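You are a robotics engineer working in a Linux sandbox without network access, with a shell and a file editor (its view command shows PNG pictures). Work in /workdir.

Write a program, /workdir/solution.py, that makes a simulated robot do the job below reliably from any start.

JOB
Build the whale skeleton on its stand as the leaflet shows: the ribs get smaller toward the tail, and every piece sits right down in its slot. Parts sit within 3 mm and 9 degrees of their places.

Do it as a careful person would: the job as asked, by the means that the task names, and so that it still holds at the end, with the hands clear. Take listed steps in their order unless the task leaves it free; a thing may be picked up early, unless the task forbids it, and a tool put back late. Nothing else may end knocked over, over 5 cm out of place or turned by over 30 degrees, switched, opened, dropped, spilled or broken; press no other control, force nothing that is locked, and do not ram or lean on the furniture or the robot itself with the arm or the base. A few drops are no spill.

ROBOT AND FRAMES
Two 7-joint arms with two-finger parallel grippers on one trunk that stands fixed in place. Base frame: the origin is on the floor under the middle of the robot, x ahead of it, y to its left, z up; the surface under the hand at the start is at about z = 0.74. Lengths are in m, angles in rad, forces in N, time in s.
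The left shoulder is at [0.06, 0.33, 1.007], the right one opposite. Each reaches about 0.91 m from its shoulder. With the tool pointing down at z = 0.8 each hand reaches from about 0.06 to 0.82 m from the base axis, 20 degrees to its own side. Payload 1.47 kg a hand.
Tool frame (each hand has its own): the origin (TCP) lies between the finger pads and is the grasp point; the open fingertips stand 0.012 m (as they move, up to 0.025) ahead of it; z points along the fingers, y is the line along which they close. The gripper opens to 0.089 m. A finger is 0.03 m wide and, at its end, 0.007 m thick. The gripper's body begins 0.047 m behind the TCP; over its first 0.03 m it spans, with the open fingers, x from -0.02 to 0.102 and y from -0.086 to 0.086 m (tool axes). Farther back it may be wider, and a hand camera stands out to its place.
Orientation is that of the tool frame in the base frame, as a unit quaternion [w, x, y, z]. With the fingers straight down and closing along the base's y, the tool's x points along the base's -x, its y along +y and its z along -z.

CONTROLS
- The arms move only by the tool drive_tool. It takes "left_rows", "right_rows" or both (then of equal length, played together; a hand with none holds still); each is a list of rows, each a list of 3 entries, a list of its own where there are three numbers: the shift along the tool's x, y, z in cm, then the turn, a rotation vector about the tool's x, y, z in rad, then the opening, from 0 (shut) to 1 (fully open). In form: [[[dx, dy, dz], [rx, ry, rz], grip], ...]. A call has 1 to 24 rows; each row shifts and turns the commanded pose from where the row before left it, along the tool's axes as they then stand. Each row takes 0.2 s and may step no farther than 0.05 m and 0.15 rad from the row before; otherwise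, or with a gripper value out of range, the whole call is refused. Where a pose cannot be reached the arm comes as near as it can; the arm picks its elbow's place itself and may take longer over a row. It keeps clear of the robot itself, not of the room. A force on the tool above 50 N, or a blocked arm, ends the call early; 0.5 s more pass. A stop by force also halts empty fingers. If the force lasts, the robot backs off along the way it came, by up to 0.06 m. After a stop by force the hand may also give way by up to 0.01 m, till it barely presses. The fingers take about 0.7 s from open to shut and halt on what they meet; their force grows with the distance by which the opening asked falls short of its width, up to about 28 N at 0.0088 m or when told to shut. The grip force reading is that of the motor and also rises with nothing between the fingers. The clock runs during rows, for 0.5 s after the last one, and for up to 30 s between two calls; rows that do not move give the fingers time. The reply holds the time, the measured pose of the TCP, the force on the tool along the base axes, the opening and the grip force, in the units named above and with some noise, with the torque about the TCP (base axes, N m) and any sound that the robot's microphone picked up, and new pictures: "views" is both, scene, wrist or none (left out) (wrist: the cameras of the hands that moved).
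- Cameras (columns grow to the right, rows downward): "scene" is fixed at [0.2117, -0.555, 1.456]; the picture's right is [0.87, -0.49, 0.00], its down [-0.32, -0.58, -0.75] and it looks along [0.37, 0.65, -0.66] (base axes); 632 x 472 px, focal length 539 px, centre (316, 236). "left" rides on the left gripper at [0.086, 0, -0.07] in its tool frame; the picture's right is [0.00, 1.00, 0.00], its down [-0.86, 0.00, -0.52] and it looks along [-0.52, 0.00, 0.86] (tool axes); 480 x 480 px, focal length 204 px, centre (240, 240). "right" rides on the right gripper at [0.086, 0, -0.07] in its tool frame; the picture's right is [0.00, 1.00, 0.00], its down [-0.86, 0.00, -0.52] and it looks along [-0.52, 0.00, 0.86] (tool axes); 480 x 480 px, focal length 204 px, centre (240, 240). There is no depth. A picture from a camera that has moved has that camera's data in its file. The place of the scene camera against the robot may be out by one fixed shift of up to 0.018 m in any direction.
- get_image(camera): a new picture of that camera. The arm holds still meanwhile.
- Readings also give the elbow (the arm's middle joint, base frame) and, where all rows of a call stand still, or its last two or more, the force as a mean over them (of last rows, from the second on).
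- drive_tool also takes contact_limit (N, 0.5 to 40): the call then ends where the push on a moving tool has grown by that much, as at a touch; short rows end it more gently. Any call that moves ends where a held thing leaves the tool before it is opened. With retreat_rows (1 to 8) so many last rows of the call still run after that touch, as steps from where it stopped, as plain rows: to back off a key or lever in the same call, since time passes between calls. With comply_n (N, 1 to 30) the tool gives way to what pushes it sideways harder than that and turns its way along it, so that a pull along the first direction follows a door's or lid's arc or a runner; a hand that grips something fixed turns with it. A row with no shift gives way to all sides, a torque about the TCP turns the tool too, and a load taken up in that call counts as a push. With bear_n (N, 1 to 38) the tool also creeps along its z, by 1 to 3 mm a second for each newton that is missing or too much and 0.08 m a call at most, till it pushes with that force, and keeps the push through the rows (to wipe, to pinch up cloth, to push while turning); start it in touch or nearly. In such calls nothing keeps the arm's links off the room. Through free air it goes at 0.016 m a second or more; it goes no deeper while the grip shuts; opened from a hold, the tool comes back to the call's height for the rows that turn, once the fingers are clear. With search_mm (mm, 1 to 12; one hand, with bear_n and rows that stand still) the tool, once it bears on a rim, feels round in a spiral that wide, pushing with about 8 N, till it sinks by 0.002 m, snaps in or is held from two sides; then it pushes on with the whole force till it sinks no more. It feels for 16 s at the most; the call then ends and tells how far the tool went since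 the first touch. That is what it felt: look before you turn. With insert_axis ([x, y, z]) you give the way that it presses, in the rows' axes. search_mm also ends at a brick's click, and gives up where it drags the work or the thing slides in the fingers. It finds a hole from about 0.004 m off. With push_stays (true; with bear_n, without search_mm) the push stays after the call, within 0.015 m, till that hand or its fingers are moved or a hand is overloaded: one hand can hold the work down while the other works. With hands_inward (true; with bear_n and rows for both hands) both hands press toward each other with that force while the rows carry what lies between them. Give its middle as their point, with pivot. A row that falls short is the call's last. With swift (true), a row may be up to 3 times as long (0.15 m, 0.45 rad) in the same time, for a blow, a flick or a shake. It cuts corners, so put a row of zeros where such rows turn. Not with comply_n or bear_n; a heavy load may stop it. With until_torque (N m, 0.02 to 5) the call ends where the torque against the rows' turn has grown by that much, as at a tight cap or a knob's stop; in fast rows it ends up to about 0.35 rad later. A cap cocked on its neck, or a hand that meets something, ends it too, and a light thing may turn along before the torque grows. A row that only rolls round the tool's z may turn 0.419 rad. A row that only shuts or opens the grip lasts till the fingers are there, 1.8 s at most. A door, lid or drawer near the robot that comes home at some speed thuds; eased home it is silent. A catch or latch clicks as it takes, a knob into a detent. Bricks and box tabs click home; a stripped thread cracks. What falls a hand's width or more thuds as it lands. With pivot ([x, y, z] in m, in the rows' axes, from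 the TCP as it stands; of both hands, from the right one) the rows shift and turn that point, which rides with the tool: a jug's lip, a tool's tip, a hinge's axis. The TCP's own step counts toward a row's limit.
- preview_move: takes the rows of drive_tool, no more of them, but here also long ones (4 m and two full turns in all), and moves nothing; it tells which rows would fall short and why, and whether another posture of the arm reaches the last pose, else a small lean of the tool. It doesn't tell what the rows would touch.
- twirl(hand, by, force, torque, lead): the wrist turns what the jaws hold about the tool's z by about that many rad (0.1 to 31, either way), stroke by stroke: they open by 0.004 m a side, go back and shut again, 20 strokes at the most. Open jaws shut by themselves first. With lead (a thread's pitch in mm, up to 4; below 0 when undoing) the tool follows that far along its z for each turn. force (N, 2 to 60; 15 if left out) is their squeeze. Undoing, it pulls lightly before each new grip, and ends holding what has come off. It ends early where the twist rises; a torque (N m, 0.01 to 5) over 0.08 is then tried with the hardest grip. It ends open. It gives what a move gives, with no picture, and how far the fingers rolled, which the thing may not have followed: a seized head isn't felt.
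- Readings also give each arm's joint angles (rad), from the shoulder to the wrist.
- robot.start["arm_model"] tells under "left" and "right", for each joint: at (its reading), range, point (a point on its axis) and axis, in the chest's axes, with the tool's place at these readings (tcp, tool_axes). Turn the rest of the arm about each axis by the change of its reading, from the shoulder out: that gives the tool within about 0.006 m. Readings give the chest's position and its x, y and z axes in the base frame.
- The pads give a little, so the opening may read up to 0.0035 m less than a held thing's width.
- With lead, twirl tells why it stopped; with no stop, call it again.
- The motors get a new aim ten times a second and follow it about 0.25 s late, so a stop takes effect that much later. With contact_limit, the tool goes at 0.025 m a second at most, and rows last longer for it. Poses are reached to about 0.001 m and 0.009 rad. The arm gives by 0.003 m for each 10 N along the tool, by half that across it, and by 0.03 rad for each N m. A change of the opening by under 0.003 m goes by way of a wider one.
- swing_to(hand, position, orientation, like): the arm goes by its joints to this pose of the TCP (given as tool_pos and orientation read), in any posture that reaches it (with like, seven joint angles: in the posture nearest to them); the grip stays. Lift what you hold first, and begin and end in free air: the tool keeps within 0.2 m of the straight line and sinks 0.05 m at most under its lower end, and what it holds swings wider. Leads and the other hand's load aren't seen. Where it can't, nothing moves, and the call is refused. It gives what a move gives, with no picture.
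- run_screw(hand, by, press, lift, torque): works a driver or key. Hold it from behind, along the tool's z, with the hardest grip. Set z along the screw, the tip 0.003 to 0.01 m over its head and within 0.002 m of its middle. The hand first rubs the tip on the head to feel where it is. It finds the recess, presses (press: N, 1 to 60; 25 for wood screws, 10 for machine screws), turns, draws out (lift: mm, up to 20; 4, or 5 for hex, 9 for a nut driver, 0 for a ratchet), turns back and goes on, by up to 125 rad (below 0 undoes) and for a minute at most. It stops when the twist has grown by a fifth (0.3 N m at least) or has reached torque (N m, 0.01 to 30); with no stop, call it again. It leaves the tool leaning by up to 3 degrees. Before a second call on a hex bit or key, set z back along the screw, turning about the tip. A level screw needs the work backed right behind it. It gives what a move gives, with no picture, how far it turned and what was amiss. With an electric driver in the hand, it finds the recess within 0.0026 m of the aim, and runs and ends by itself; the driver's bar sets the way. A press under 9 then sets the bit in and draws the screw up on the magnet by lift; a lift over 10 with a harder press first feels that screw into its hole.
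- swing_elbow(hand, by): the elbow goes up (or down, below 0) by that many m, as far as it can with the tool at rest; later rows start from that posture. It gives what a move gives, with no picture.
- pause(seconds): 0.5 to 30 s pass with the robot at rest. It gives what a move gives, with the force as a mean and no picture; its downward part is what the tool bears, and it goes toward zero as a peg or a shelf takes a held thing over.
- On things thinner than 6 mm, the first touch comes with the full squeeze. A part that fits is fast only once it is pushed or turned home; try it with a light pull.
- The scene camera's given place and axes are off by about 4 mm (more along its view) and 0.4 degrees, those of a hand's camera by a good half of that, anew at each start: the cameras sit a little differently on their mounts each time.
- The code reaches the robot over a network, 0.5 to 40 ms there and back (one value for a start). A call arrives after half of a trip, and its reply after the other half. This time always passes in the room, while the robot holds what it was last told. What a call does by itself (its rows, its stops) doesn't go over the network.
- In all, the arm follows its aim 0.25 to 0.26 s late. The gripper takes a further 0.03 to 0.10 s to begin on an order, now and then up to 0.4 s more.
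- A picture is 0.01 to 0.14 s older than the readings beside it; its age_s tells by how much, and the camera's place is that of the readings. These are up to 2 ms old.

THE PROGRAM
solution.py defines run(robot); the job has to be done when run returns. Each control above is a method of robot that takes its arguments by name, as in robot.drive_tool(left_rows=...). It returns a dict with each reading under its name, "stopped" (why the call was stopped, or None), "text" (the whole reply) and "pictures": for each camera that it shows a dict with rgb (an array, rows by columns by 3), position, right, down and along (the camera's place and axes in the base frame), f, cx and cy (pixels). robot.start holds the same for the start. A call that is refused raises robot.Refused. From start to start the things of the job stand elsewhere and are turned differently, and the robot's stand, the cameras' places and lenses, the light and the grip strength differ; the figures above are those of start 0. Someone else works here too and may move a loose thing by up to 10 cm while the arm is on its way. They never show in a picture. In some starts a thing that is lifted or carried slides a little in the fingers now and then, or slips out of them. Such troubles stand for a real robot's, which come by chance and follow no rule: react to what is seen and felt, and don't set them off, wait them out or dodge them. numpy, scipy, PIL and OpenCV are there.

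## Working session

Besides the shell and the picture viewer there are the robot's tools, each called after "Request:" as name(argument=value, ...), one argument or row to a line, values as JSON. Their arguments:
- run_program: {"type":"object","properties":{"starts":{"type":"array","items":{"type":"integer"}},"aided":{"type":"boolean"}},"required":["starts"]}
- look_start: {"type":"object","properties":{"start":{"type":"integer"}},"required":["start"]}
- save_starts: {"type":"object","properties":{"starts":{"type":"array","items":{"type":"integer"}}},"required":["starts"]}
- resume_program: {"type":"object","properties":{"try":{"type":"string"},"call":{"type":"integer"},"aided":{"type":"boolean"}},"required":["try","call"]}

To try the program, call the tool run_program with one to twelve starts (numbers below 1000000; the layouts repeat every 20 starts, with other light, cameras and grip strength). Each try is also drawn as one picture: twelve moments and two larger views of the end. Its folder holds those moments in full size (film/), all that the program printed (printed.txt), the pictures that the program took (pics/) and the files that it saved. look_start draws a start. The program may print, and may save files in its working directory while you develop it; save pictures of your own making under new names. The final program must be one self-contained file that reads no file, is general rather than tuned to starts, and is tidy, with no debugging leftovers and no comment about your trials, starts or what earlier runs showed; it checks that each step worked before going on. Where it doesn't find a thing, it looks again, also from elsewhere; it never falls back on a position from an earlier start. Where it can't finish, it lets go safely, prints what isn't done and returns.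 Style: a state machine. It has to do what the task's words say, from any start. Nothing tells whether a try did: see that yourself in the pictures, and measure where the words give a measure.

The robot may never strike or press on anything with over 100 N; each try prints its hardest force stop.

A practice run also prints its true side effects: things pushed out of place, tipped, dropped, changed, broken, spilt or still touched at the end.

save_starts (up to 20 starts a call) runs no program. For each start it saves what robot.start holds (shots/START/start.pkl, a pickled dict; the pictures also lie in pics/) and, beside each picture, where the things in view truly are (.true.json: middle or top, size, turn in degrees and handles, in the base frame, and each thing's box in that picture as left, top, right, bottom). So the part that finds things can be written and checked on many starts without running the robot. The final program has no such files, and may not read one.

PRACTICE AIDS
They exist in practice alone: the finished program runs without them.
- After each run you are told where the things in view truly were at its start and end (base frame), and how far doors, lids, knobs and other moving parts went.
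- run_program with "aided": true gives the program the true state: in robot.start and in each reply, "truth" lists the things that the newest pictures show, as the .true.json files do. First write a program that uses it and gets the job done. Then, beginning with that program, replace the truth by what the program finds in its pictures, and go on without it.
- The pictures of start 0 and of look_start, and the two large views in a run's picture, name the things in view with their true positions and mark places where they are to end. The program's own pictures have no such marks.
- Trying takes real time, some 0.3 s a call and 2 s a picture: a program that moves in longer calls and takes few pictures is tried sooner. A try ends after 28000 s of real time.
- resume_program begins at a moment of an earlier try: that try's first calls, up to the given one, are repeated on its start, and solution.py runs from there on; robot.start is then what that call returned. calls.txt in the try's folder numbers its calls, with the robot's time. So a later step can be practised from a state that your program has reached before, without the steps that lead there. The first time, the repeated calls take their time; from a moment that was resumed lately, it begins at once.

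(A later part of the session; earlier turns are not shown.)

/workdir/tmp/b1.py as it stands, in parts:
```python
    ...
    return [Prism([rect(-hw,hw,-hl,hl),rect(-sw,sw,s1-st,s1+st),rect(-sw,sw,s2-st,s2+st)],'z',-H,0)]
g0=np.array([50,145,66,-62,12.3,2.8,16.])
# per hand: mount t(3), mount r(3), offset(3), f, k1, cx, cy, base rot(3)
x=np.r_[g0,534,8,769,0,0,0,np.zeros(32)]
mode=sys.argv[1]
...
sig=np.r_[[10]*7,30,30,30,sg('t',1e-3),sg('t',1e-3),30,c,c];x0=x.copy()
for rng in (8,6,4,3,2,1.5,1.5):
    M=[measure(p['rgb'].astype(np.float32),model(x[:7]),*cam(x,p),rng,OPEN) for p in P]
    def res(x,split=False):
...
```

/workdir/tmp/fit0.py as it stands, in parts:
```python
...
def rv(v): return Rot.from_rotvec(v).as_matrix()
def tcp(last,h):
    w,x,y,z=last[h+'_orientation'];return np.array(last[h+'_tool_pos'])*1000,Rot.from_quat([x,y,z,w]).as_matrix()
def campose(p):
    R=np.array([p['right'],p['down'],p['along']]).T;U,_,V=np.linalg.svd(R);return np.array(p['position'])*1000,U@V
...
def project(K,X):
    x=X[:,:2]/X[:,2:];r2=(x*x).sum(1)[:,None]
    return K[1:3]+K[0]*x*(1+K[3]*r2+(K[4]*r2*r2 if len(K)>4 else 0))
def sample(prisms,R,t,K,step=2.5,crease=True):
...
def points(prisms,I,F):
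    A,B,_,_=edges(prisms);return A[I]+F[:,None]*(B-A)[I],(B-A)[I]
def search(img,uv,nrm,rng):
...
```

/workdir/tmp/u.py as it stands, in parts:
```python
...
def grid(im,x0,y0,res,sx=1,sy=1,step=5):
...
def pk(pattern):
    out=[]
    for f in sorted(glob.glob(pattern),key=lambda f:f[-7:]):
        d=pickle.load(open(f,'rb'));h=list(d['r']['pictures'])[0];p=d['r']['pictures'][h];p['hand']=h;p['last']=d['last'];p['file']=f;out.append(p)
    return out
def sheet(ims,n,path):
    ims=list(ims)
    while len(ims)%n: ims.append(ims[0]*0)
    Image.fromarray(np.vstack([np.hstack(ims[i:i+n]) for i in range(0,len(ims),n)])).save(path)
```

View /workdir/tmp/s1.png

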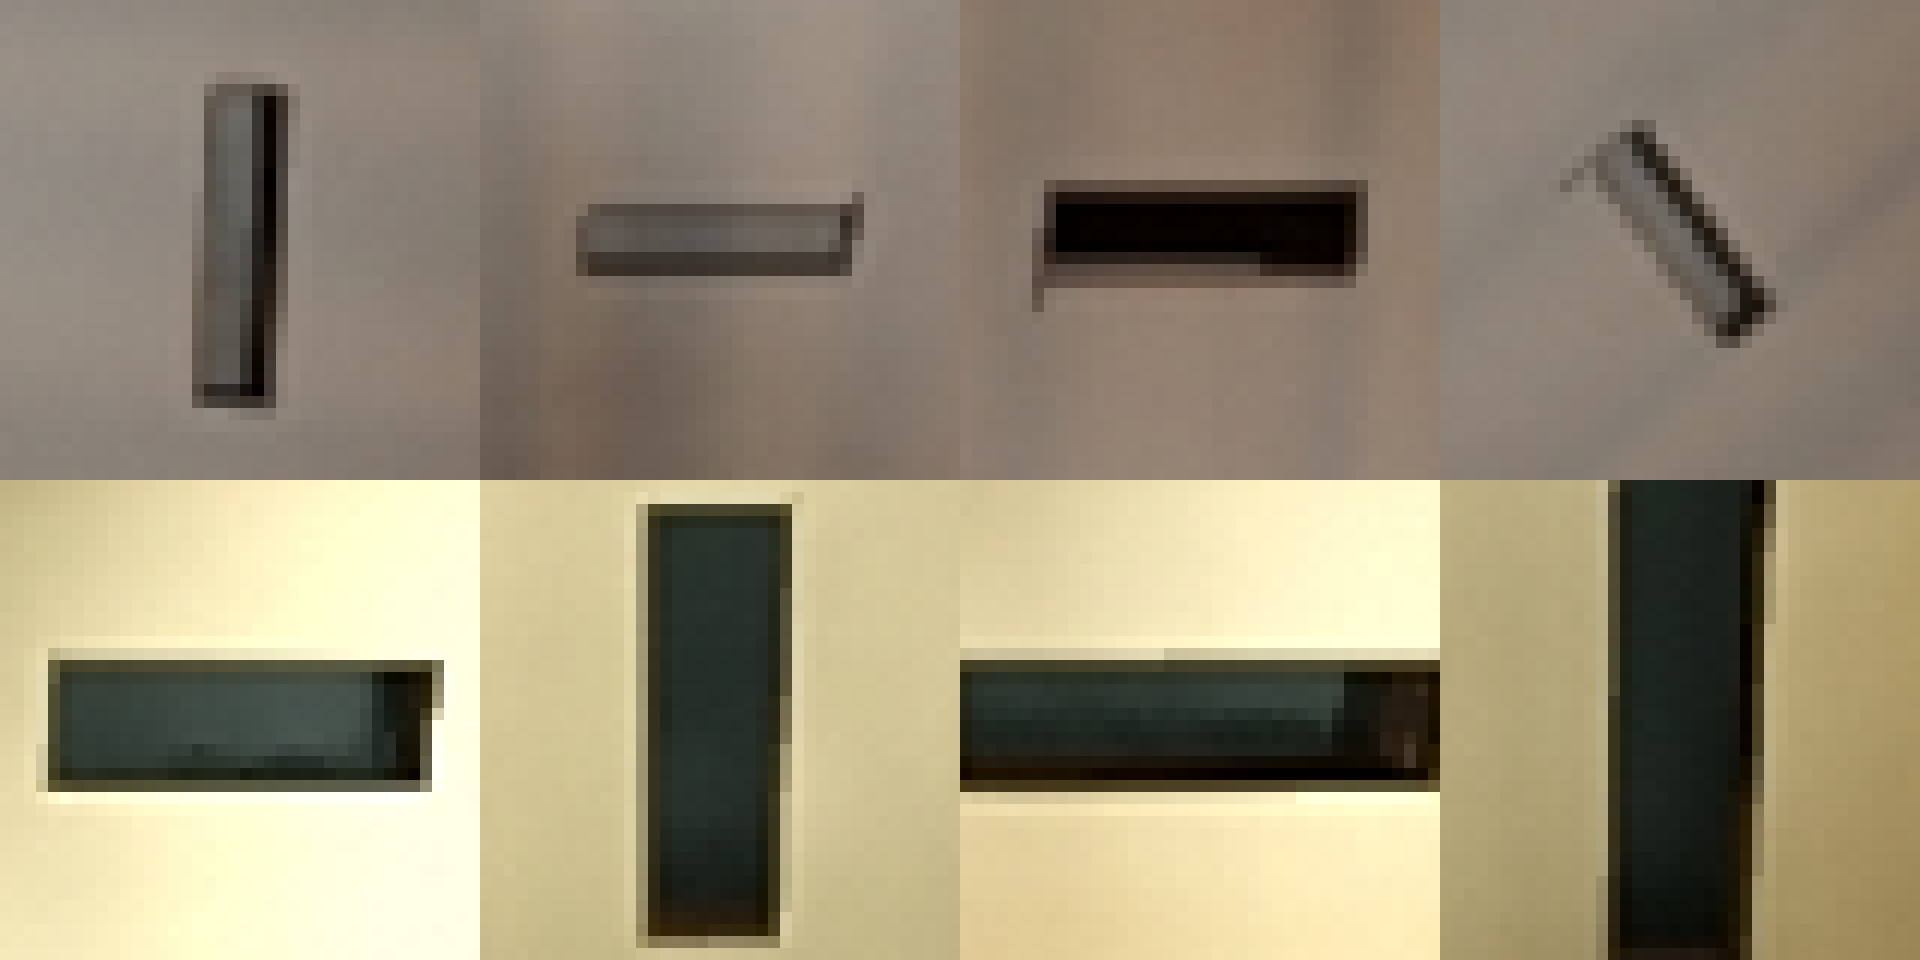

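```bash
cd /workdir/tmp; cat >> fit0.py <<'E'
def measure(img,prisms,R,t,K,rng,mask=None,thr=6,step=2.5,crease=True,only=None,gap=1.2):
    I,F,sil=sample(prisms,R,t,K,step,crease);X,D=points(prisms,I,F)
    uv=project(K,X@R.T+t);d=project(K,(X+1e-3*D)@R.T+t)-uv;d/=np.linalg.norm(d,axis=1)[:,None];n=np.c_[d[:,1],-d[:,0]]
    H,W=img.shape[:2];ok=(uv>4).all(1)&(uv<[W-4,H-4]).all(1)
    if mask is not None: ok&=mask[np.clip(uv[:,1].astype(int),0,H-1),np.clip(uv[:,0].astype(int),0,W-1)]
    I,F,uv,n,d,sil=I[ok],F[ok],uv[ok],n[ok],d[ok],sil[ok]
    if not len(I): return I,F,uv,n,np.zeros(0)
    off,g=search(img,uv,n,rng);ok=g>thr
    q=uv+off[:,None]*n
    # another model edge nearer to the found point?
    dd=q[:,None]-uv[None];al=abs((dd*d[None]).sum(2));ac=abs((dd*n[None]).sum(2))
    other=(I[:,None]!=I[None])&(abs(n@n.T)>0.8)&(al<step*0.55)
    near=np.where(other,ac,99).min(1)
    ok&=near>abs(off)
    w=np.minimum(g/25,1)*np.where(near<gap+abs(off),0.3,1)
    if only is not None: ok&=only(I)
    return I[ok],F[ok],q[ok],n[ok],w[ok]
E
sed -i 's/534,8,769/534.5,9.5,770/; s/g0=np.array(\[50,145,66,-62,12.3,2.8,16.\])/g0=np.array([50,140,63,-63,12.3,2.8,20.])/; s/for rng in (8,6,4,3,2,1.5,1.5)/for rng in (4,3,2,1.5,1.5)/' b1.py; python b1.py cam f=20 k=50 c=3 r=3 t=5;python b1.py tcp f=20 k=50 c=3 r=3 t=5; python b1.py tcp r=3;  python b1.py tcp
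```

```text
[(204.4, 240.0, 240.0), (204.4, 240.0, 240.0)]
geom [ 49.381 139.87   63.498 -62.696  12.577   3.012  22.521] pose [534.201   8.89  770.571  -0.582  -2.432   1.095]
L [ 0.328 -0.945  3.414  7.526  2.219  0.751  1.138 -0.589 -0.849 -9.003  3.354  0.362 -2.345 -2.068  0.607  0.607]
R [ 1.342  3.504  1.474  9.21   3.826  1.739 -1.135  0.592  0.843 -3.719  3.921  0.447 -0.441 -3.862 -3.037 -0.012]
mad [0.21  0.35  0.288 0.426 0.346 0.375 0.294 0.189 0.136 0.354 0.262 0.243 0.252 0.282 0.423 0.302 0.193 0.208 0.313] 0.28730234925225856
[(204.4, 240.0, 240.0), (204.4, 240.0, 240.0)]
geom [ 49.455 140.171  63.75  -62.711  12.563   2.938  22.658] pose [534.683   8.557 770.577  -0.047  -0.578  -0.371]
L [ 0.267 -0.057  2.72   2.291  3.279  4.851  0.074 -0.317 -0.322 -8.615 -0.333  1.062 -0.944 -2.525  0.534  3.034]
R [ 1.576  3.745  1.399 10.214  2.993  5.034 -0.075  0.321  0.319 -4.604  4.12   0.951 -0.821 -4.638  0.148  1.811]
mad [0.319 0.236 0.291 0.367 0.395 0.282 0.293 0.22  0.136 0.364 0.292 0.233 0.2   0.311 0.341 0.275 0.142 0.182 0.365] 0.27350072658495134
[(204.4, 240.0, 240.0), (204.4, 240.0, 240.0)]
geom [ 49.448 140.06   63.628 -62.768  12.55    2.961  22.682] pose [534.974   8.875 770.425  -0.     -0.     -0.621]
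L [-0.448  0.362  0.773 -0.335  1.523  5.588  0.588  0.103 -0.433 -0.    -0.     0.    -0.    -3.372  1.545  3.944]
R [ 0.649  3.817  0.736  7.053  2.789  6.149 -0.591 -0.099  0.43  -0.     0.     0.     0.    -1.744 -3.571  2.476]
mad [0.193 0.249 0.319 0.387 0.299 0.272 0.283 0.138 0.322 0.383 0.461 0.264 0.314 0.506 0.311 0.273 0.232 0.169 0.372] 0.2988845532212874
[(204.4, 240.0, 240.0), (204.4, 240.0, 240.0)]
geom [ 49.327 139.673  63.395 -62.606  12.522   3.053  22.629] pose [534.767   9.698 770.626   0.     -0.      0.006]
L [-0.818  0.208  1.116 -0.55   4.776  2.664  0.03  -0.125 -0.244 -0.    -0.     0.    -0.    -0.    -0.     0.   ]
R [ 0.626  3.904  1.079  7.579  4.045  3.398 -0.032  0.123  0.24   0.     0.     0.     0.    -0.    -0.     0.   ]
mad [0.255 0.314 0.344 0.466 0.462 0.323 0.281 0.119 0.5   0.356 0.408 0.318 0.345 0.478 0.363 0.254 0.122 0.162 0.351] 0.32131764014335934
```

```bash
cd /workdir/tmp; cat >> b1.py <<'E'
for p,(I,F,q,n,w),v in zip(P,M,r):
    s=''
    for e in range(4):
        for ee in (e,e+12):
            k=I==ee
            if k.sum()>8:
                c=np.polyfit(F[k]-0.5,(v/w)[k],1);s+=f' | {ee:2d}: {c[1]:5.2f} {c[0]:5.2f} ({np.std((v/w)[k]-np.polyval(c,F[k]-.5)):.2f})'
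    print(p['hand'][0],s)
E
python b1.py tcp
```

```text
[(204.4, 240.0, 240.0), (204.4, 240.0, 240.0)]
geom [ 49.327 139.673  63.395 -62.606  12.522   3.053  22.629] pose [534.767   9.698 770.626   0.     -0.      0.006]
L [-0.818  0.208  1.116 -0.55   4.776  2.664  0.03  -0.125 -0.244 -0.    -0.     0.    -0.    -0.    -0.     0.   ]
R [ 0.626  3.904  1.079  7.579  4.045  3.398 -0.032  0.123  0.24   0.     0.     0.     0.    -0.    -0.     0.   ]
mad [0.255 0.314 0.344 0.466 0.462 0.323 0.281 0.119 0.5   0.356 0.408 0.318 0.345 0.478 0.363 0.254 0.122 0.162 0.351] 0.32131764014335934
l  |  0:  0.23 -0.69 (0.50) |  1:  0.13  0.17 (0.10) | 13: -0.17  0.02 (0.07) |  2:  0.27 -0.23 (0.35) |  3:  0.25  0.37 (0.54)
l  |  1:  0.03  0.30 (0.38) |  2: -0.23  0.13 (0.20) |  3:  0.09  0.85 (0.34)
l  |  0:  0.51  0.08 (0.43) |  1:  0.05  0.17 (0.18) | 13: -0.02 -0.07 (0.30) |  2:  0.25 -0.59 (0.07) |  3:  0.63  0.01 (0.45)
l  |  0: -0.49  0.02 (0.02) |  1:  0.09 -0.84 (0.45) |  2:  0.04  0.34 (0.19) |  3:  0.07  0.52 (0.45)
l  |  0: -0.54 -0.04 (0.04) |  1:  0.25 -1.27 (0.35) |  2:  0.05 -0.02 (0.06) | 14: -0.65 -0.53 (0.33) |  3:  0.06  0.47 (0.38)
l  |  1:  0.18  0.61 (0.30) |  2: -0.04 -0.15 (0.15) |  3: -0.05 -0.83 (0.36)
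l  |  1: -0.26  0.22 (0.21) |  2:  0.03  0.08 (0.06) |  3:  0.09  0.01 (0.30)
l  |  0: -0.07 -0.03 (0.09) |  1:  0.02 -0.39 (0.13) | 13:  0.67 -0.16 (0.04) |  2: -0.16 -1.46 (0.33) |  3:  0.03 -0.36 (0.36)
l  |  0:  0.27 -0.10 (0.50) |  1:  0.12  0.45 (0.11) | 13: -0.21  0.12 (0.26) |  2: -0.52 -0.04 (0.09) |  3: -0.19  0.89 (0.42)
l  |  0:  0.01 -0.56 (0.09) |  1:  0.16  0.55 (0.46) |  2: -0.12 -0.48 (0.38) |  3: -0.05 -0.22 (0.42)
r  |  0:  0.53  0.37 (0.10) |  1: -0.09  0.18 (0.06) |  2:  0.52  0.83 (0.44) |  3:  0.16 -0.57 (0.54)
r  |  1: -0.08 -0.22 (0.26) |  2: -0.11  0.14 (0.19) |  3: -0.04  0.75 (0.41)
r  |  0:  0.15  0.30 (0.09) |  1: -0.06  0.19 (0.17) | 13:  0.14 -0.11 (0.24) |  2:  0.47 -0.53 (0.06) |  3:  0.60  0.83 (0.17)
r  |  0: -0.82  0.15 (0.02) |  1:  0.16 -0.69 (0.42) |  2: -0.09 -0.09 (0.03) |  3:  0.11  0.56 (0.46)
r  |  1:  0.16  0.62 (0.32) |  2: -0.17  0.28 (0.04) |  3: -0.02 -0.95 (0.33)
r  |  1: -0.19  0.11 (0.23) |  2: -0.13 -0.14 (0.07) |  3: -0.12  0.12 (0.31)
r  |  0: -0.10  0.17 (0.08) |  1: -0.19 -0.07 (0.09) | 13:  0.53  0.05 (0.05) |  2: -0.04  0.12 (0.07) |  3:  0.21 -0.80 (0.26)
r  |  0: -0.01  0.08 (0.13) |  1:  0.01  0.36 (0.14) |  2: -0.01 -0.36 (0.10) |  3:  0.16 -0.32 (0.51)
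r  |  0: -0.29 -0.45 (0.09) |  1:  0.28  0.12 (0.17) |  2:  0.42 -1.28 (0.44) |  3:  0.08  0.55 (0.26)
```

```bash
cd /workdir/tmp; cat > a3.py <<'E'
from fit0 import *
P=pk('/workdir/runs/007_start4/cal_*.pkl')
def crop(p,u,v,r=20,z=12): return cv2.resize(np.clip(p['rgb'][v-r:v+r,u-r:u+r]*1.5,0,255).astype(np.uint8),None,fx=z,fy=z,interpolation=cv2.INTER_NEAREST)
sheet([crop(P[1],196,142),crop(P[1],202,244),crop(P[4],172,120),crop(P[4],275,120),crop(P[6],213,266),crop(P[6],293,266),crop(P[12],52,117),crop(P[12],376,117)],4,'s1.png')
E
python a3.py
```

```text
(no output)
```

View /workdir/tmp/s1.png

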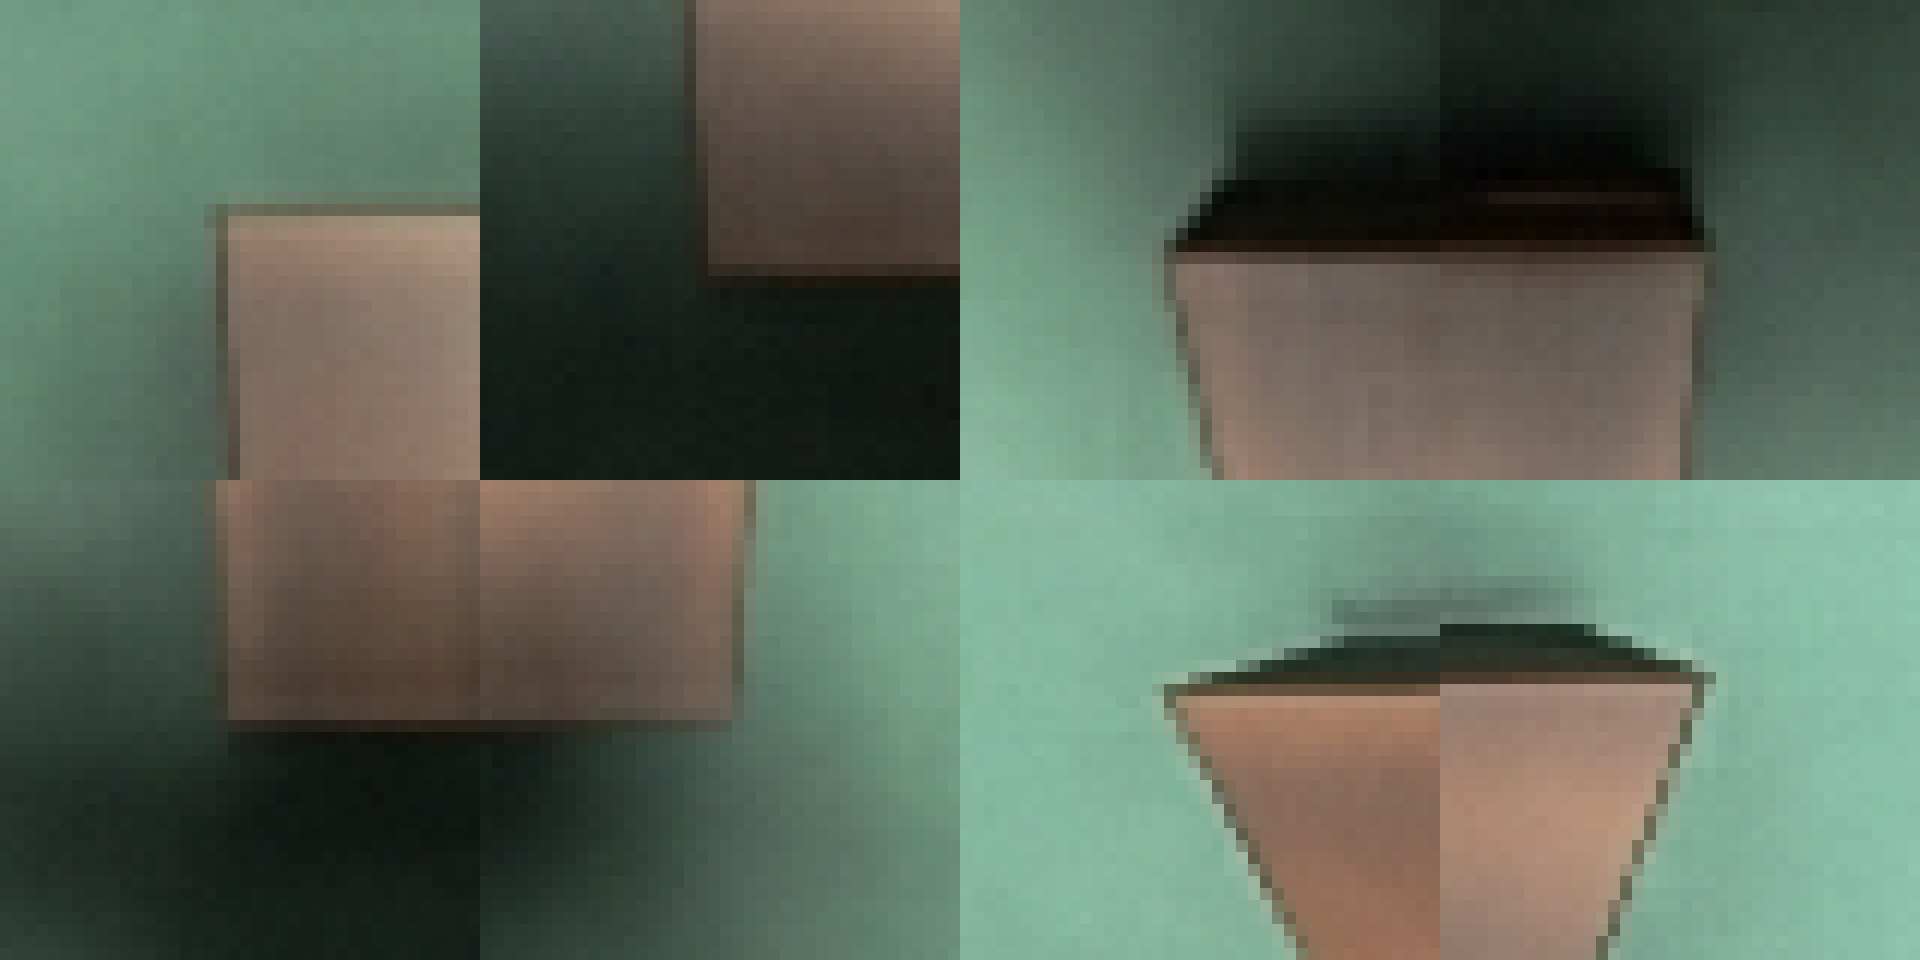

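```bash
cd /workdir/tmp; cat >> fit0.py <<'E'
def feat(rgb,lum=1.):
    M=np.array([[lum/3**.5]*3,[2**-.5,-2**-.5,0],[6**-.5,6**-.5,-2*6**-.5]],np.float32);return rgb.astype(np.float32)@M.T
E
sed -i "s/M=\[measure(p\['rgb'\].astype(np.float32)/M=[measure(feat(p['rgb'],sg('lum',0.2))*2/" b1.py; python b1.py tcp; python b1.py tcp f=20 k=50 c=3 r=3 t=5 | head -5; python b1.py tcp lum=0.05 | head -5;  python b1.py cam lum=0.1 f=20 k=50 | head -5;  python b1.py tcp lum=0.1 f=20 k=50 | head -5
```

```text
[(204.4, 240.0, 240.0), (204.4, 240.0, 240.0)]
geom [ 49.772 139.959  63.319 -62.753  12.514   2.947  21.737] pose [534.57    9.732 770.378   0.      0.     -3.563]
L [ 0.502 -0.01   0.773 -1.821 -1.272  3.935  0.03  -0.042 -0.749 -0.     0.    -0.     0.    -0.    -0.     0.   ]
R [ 1.604  2.234  0.97   1.825 -0.361  4.389 -0.031  0.041  0.745  0.     0.    -0.     0.    -0.    -0.     0.   ]
mad [0.135 0.31  0.191 0.253 0.26  0.291 0.345 0.124 0.12  0.254 0.227 0.345 0.251 0.301 0.341 0.407 0.216 0.233 0.213] 0.2437964015993317
l  |  0:  0.19  0.17 (0.10) |  1: -0.07  0.05 (0.11) |  2: -0.11  0.03 (0.19) |  3:  0.05 -0.02 (0.25)
l  |  1: -0.08 -0.71 (0.25) |  2: -0.12 -0.20 (0.31) |  3: -0.17  0.00 (0.22)
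l  |  0:  0.00  0.18 (0.08) |  1:  0.15  0.43 (0.23) | 13: -0.08  0.11 (0.14) |  2:  0.21 -0.36 (0.07) |  3:  0.21  0.27 (0.03)
l  |  0: -0.52 -0.16 (0.02) |  1: -0.02 -0.32 (0.28) |  2:  0.04  0.33 (0.15) |  3:  0.06 -0.17 (0.24)
l  |  0: -0.47 -0.25 (0.24) |  1: -0.00 -0.20 (0.24) |  2:  0.07  0.09 (0.06) | 14: -0.84  0.43 (0.56) |  3:  0.12 -0.19 (0.21)
l  |  1: -0.02  0.64 (0.25) |  2: -0.19 -0.21 (0.17) |  3: -0.14 -0.64 (0.31)
l  |  1: -0.10 -0.05 (0.29) |  2: -0.06 -0.03 (0.04) |  3: -0.01 -0.07 (0.30)
l  |  0:  0.08  0.09 (0.14) |  1: -0.01  0.03 (0.08) | 13:  0.48 -0.20 (0.09) |  2: -0.05 -0.57 (0.16) |  3: -0.01 -0.08 (0.19)
l  |  0: -0.02  0.01 (0.07) |  1: -0.21  0.01 (0.10) | 13:  0.17  0.07 (0.20) |  2: -0.15  0.25 (0.16) |  3:  0.15 -0.08 (0.16)
l  |  0: -0.08 -0.31 (0.06) |  1:  0.12  0.59 (0.24) |  2:  0.14  0.37 (0.26) |  3: -0.18  0.15 (0.29)
r  |  0:  0.04 -0.08 (0.08) |  1: -0.30 -0.02 (0.02) |  2:  0.50 -0.01 (0.13) |  3:  0.40  0.16 (0.04)
r  |  1:  0.09 -0.70 (0.23) |  2: -0.18 -0.20 (0.32) |  3: -0.18  0.83 (0.19)
r  |  0: -0.10 -0.09 (0.09) |  1:  0.03  0.29 (0.23) | 13:  0.10 -0.17 (0.18) |  2:  0.35 -0.09 (0.04) |  3:  0.09  0.56 (0.16)
r  |  0: -0.25 -0.05 (0.01) |  1:  0.10 -0.57 (0.29) |  2: -0.17 -0.03 (0.03) |  3:  0.08  0.40 (0.29)
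r  |  1: -0.04  1.07 (0.24) |  2: -0.17  0.03 (0.02) |  3: -0.09 -0.70 (0.40)
r  |  1: -0.10  0.02 (0.33) |  2: -0.32 -0.20 (0.03) |  3: -0.19 -0.08 (0.37)
r  |  0:  0.22  0.00 (0.09) |  1: -0.45  0.05 (0.06) | 13:  0.24 -0.11 (0.08) |  2:  0.20  0.07 (0.06) |  3:  0.20 -0.60 (0.23)
r  |  0: -0.17 -0.04 (0.09) |  1: -0.54  0.08 (0.11) | 13:  0.17  0.05 (0.09) |  2:  0.04  0.68 (0.27) |  3:  0.43 -0.31 (0.19)
r  |  0: -0.10 -0.16 (0.05) |  1: -0.10 -0.34 (0.04) |  2:  0.50  0.21 (0.19) |  3: -0.07 -0.15 (0.22)
[(204.4, 240.0, 240.0), (204.4, 240.0, 240.0)]
geom [ 50.004 140.425  63.459 -63.117  12.641   3.056  21.859] pose [535.339   9.577 770.53    0.247  -0.077  -1.489]
L [ 0.419 -0.174  0.336  3.518 -1.595  4.392  0.147 -0.172 -0.595 -4.006  6.848  0.005 -1.538 -0.012 -2.565  2.274]
R [ 1.254  2.934 -1.056  6.675 -1.198  6.257 -0.151  0.173  0.591  2.129  6.895 -0.228 -0.876 -0.754 -3.684  3.477]
mad [0.108 0.261 0.129 0.248 0.252 0.33  0.274 0.133 0.115 0.195 0.181 0.362 0.191 0.262 0.34  0.333 0.153 0.139 0.144] 0.20668083331423995
[(204.4, 240.0, 240.0), (204.4, 240.0, 240.0)]
geom [ 50.123 140.169  62.898 -63.041  11.902   2.303   4.953] pose [534.627   9.916 771.229   0.      0.     -1.639]
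L [ 0.401 -0.113 -0.159 -4.037 -0.237  1.947  0.009 -0.008 -0.417 -0.    -0.     0.     0.    -0.    -0.     0.   ]
R [ 1.743  3.181 -0.151  2.015  0.024  2.211 -0.01   0.005  0.411 -0.     0.     0.     0.     0.    -0.     0.   ]
mad [0.15  0.229 0.077 0.206 0.187 0.189 0.25  0.11  0.097 0.22  0.101 0.177 0.114 0.163 0.23  0.261 0.13  0.155 0.138] 0.15601864089712253
[(204.4, 240.0, 240.0), (204.4, 240.0, 240.0)]
geom [ 50.033 140.167  63.015 -63.115  12.375   2.93   10.52 ] pose [533.857   9.939 771.279   0.      0.     -1.332]
L [ 0.501 -0.668  1.097 -3.779 -0.018  1.483  0.709 -0.278 -0.76  -5.399 -0.182  0.     0.    -0.    -0.     0.   ]
R [ 1.727  3.047 -1.529  2.488  0.424  2.012 -0.706  0.278  0.753  3.654  1.78  -0.    -0.    -0.    -0.     0.   ]
mad [0.112 0.241 0.142 0.175 0.269 0.221 0.24  0.092 0.123 0.201 0.071 0.275 0.214 0.26  0.271 0.266 0.138 0.185 0.313] 0.19000870954625634
[(204.4, 240.0, 240.0), (204.4, 240.0, 240.0)]
geom [ 50.049 140.2    63.237 -63.152  12.46    2.816  19.841] pose [534.668   9.923 771.131   0.      0.     -1.895]
L [ 0.397 -0.244  1.08  -3.201 -0.361  2.324  0.038  0.073 -0.071 -5.341  1.71  -0.    -0.    -0.    -0.     0.   ]
R [ 1.577  3.498 -0.855  3.204  0.636  1.716 -0.04  -0.076  0.066 -0.077  3.908  0.    -0.     0.    -0.     0.   ]
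mad [0.097 0.302 0.108 0.181 0.25  0.205 0.284 0.078 0.133 0.202 0.221 0.224 0.129 0.182 0.3   0.291 0.18  0.209 0.206] 0.18208255668005938
```

```bash
cd /workdir/tmp; cat >> fit0.py <<'E'
CAL4={'left':np.array([0.4,-0.25,1.08,-3.2,-0.36,2.3,-5.3]),'right':np.array([1.58,3.5,-0.85,3.2,0.64,1.7,0])}
def cam4(p,c=None):
    c=CAL4[p['hand']] if c is None else c
    t,R=campose(p);tp,Rt=tcp(p['last'],p['hand']);t=tp+Rt@[86,0,-70]+R@c[:3];R=R@rv(c[3:6]/1000)
    return t,R,np.array([p['f']*(1+c[6]/1000),p['cx'],p['cy'],0])
def rectify(p,o,ex,ey,w,h,res,gamma=0.7):
    t,R,K=cam4(p);gx,gy=np.meshgrid((np.arange(w)+.5)*res,(np.arange(h)+.5)*res)
    X=np.asarray(o)+gx[...,None]*np.asarray(ex)+gy[...,None]*np.asarray(ey)
    uv=project(K,(X.reshape(-1,3)-t)@R).reshape(h,w,2).astype(np.float32)-0.5
    return cv2.remap((255*(p['rgb']/255.)**gamma).astype(np.uint8),uv[...,0],uv[...,1],cv2.INTER_CUBIC)
E
cat > a4.py <<'E'
from fit0 import *
from u import grid
ims=[]
for n,hw,L in (('leg',60,130),('large',60,130),('medium',60,130),('small',60,130),('wide',60,130),('narrow',60,130)):
    P=pk(f'/workdir/runs/005_start4/{n}_show*.pkl');p=P[0]
    tp,Rt=tcp(p['last'],'left');c=cam4(p)[0];loc=Rt.T@(c-tp);print(n,loc,Rt.T@(cam4(P[1])[0]-tp))
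    res=0.16
    im=rectify(p,tp+Rt@[-48,2.5*np.sign(loc[1]),5],Rt[:,0],Rt[:,2],600,int(125/res),res)
    ims.append(grid(im,-48,5,res))
sheet(ims,3,'s1.png')
E
python a4.py
```

```text
leg [  8.354 102.148  76.157] [-11.707 103.433  78.778]
large [  5.294 100.269  69.378] [-12.76  101.95   69.853]
medium [  5.313 101.992  63.15 ] [-13.607 101.338  61.413]
small [  6.97  101.136  54.317] [-12.184 103.529  52.313]
wide [  9.56  101.44   43.896] [-12.235 102.203  45.158]
narrow [ 6.456 99.548 40.545] [-13.006 103.997  38.326]
```

View /workdir/tmp/s1.png

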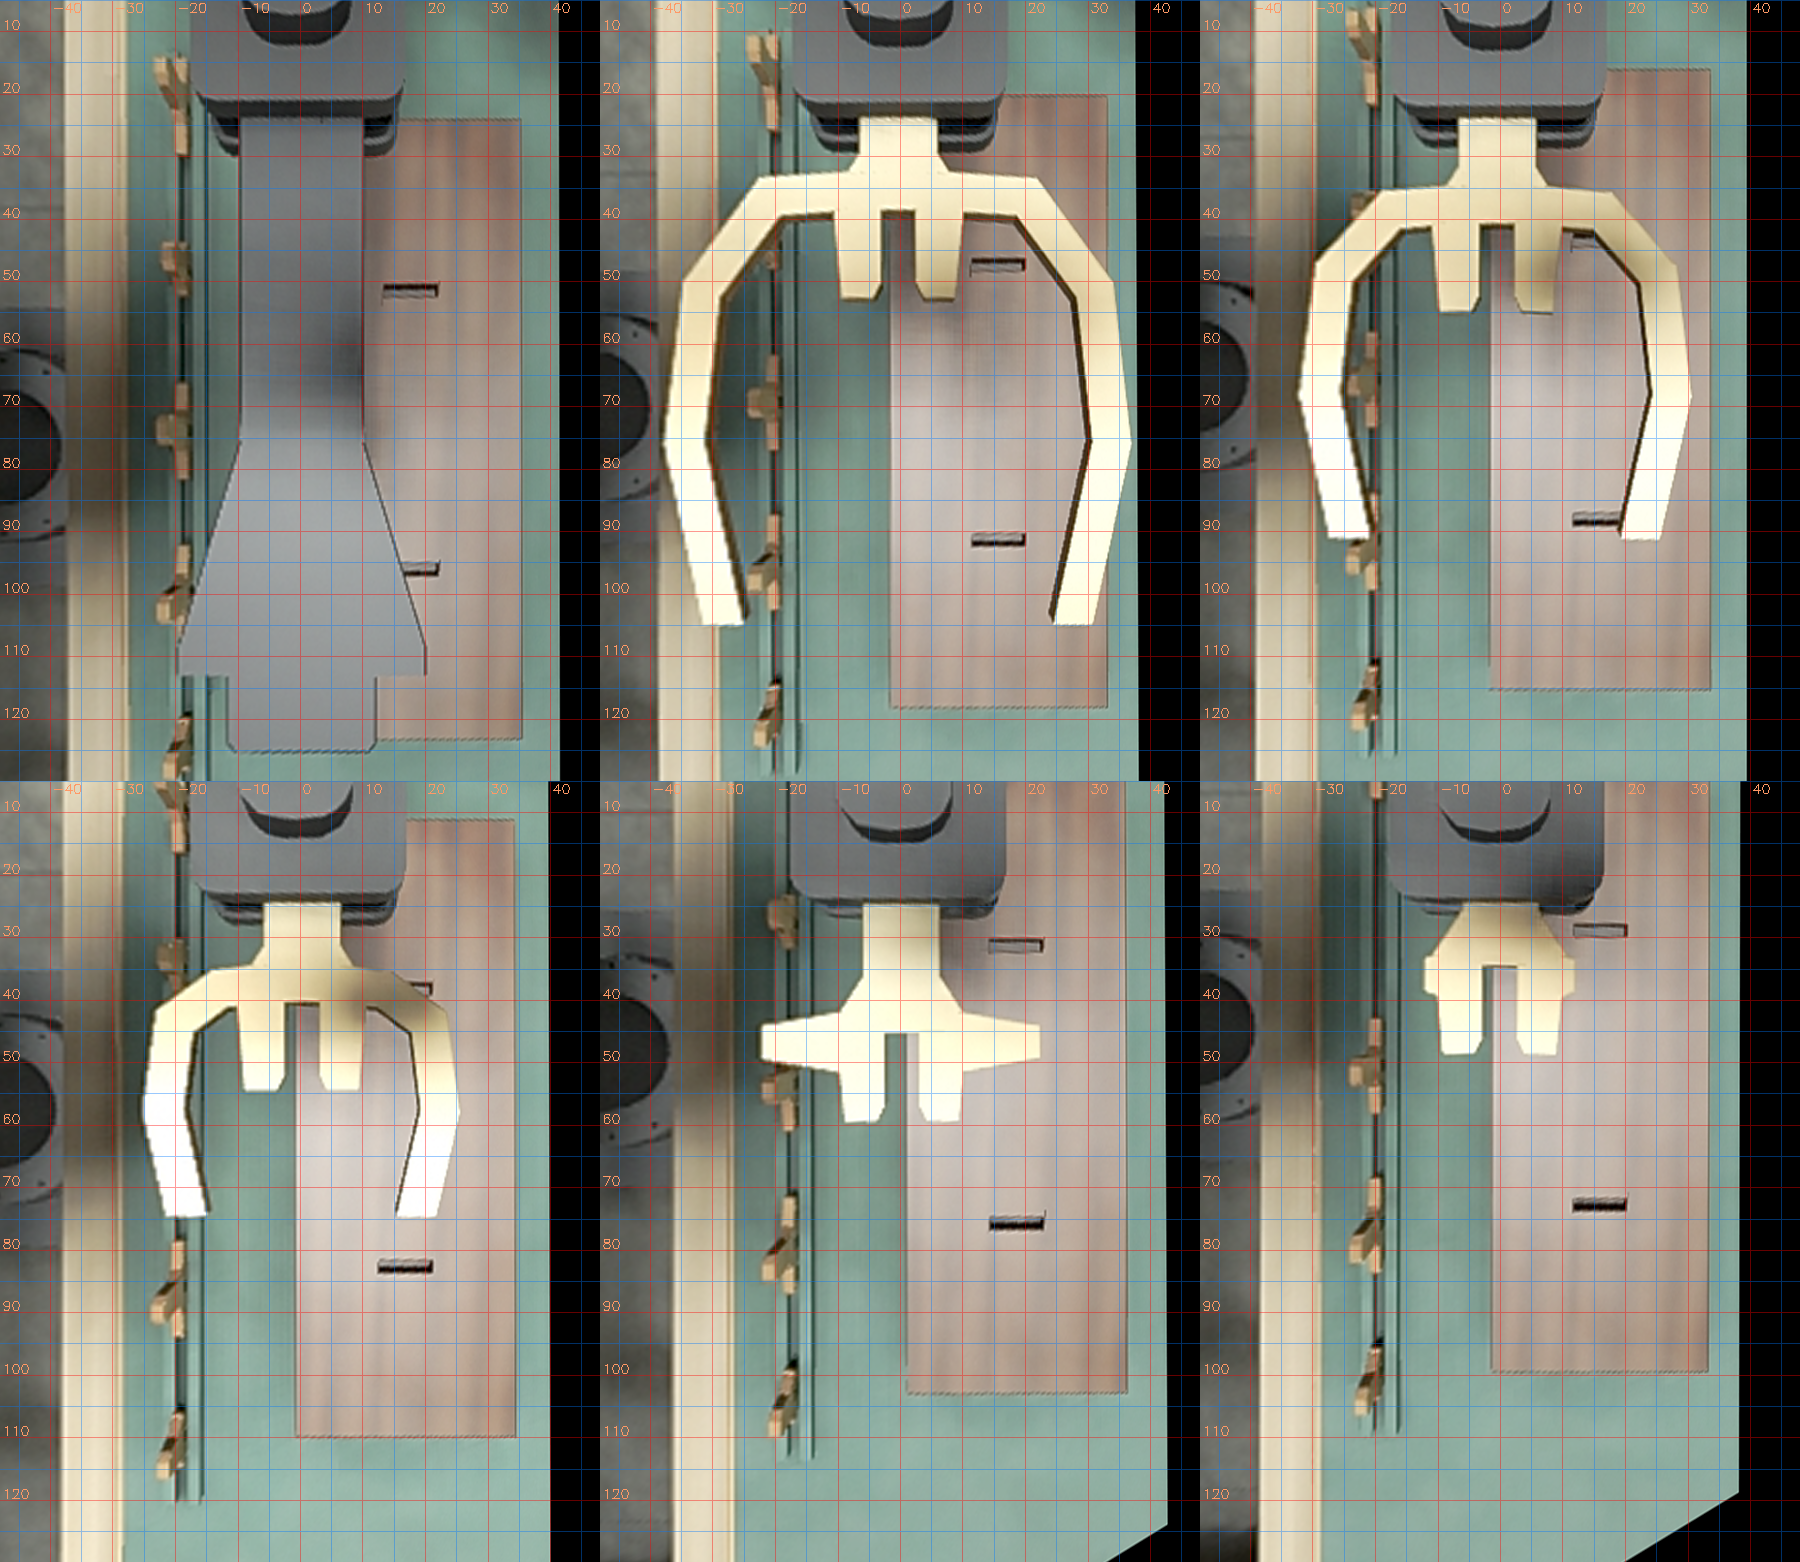

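```bash
cd /workdir/tmp; cat > a5.py <<'E'
from fit0 import *
from u import grid
from PIL import Image
P=pk(f'/workdir/runs/005_start4/flipper_show*.pkl');p=P[0]
tp,Rt=tcp(p['last'],'left');res=0.13
im=rectify(p,tp+Rt@[-85,2.5,10],Rt[:,0],Rt[:,2],1300,650,res)
ims=[grid(im,-85,10,res)]
for p in pk(f'/workdir/runs/005_start4/spine_show*.pkl'):
    tp,Rt=tcp(p['last'],'left');loc=Rt.T@(cam4(p)[0]-tp);print(loc,Rt[:,0])
    x0=round(loc[0]/10)*10-85
    ims.append(grid(rectify(p,tp+Rt@[x0,2.5,0],Rt[:,0],Rt[:,2],1300,500,res),x0,0,res))
Image.fromarray(np.vstack(ims[:3])).save('s1.png');Image.fromarray(np.vstack(ims[3:])).save('s2.png')
E
python a5.py
```

```text
[115.784 112.402  42.428] [1.    0.003 0.   ]
[ 34.421 112.848  43.311] [1.    0.003 0.   ]
[-40.881 112.6    42.916] [1.    0.003 0.   ]
[-121.17   113.371   45.125] [1.    0.003 0.   ]
[-193.582  112.449   42.83 ] [1.    0.003 0.   ]
```

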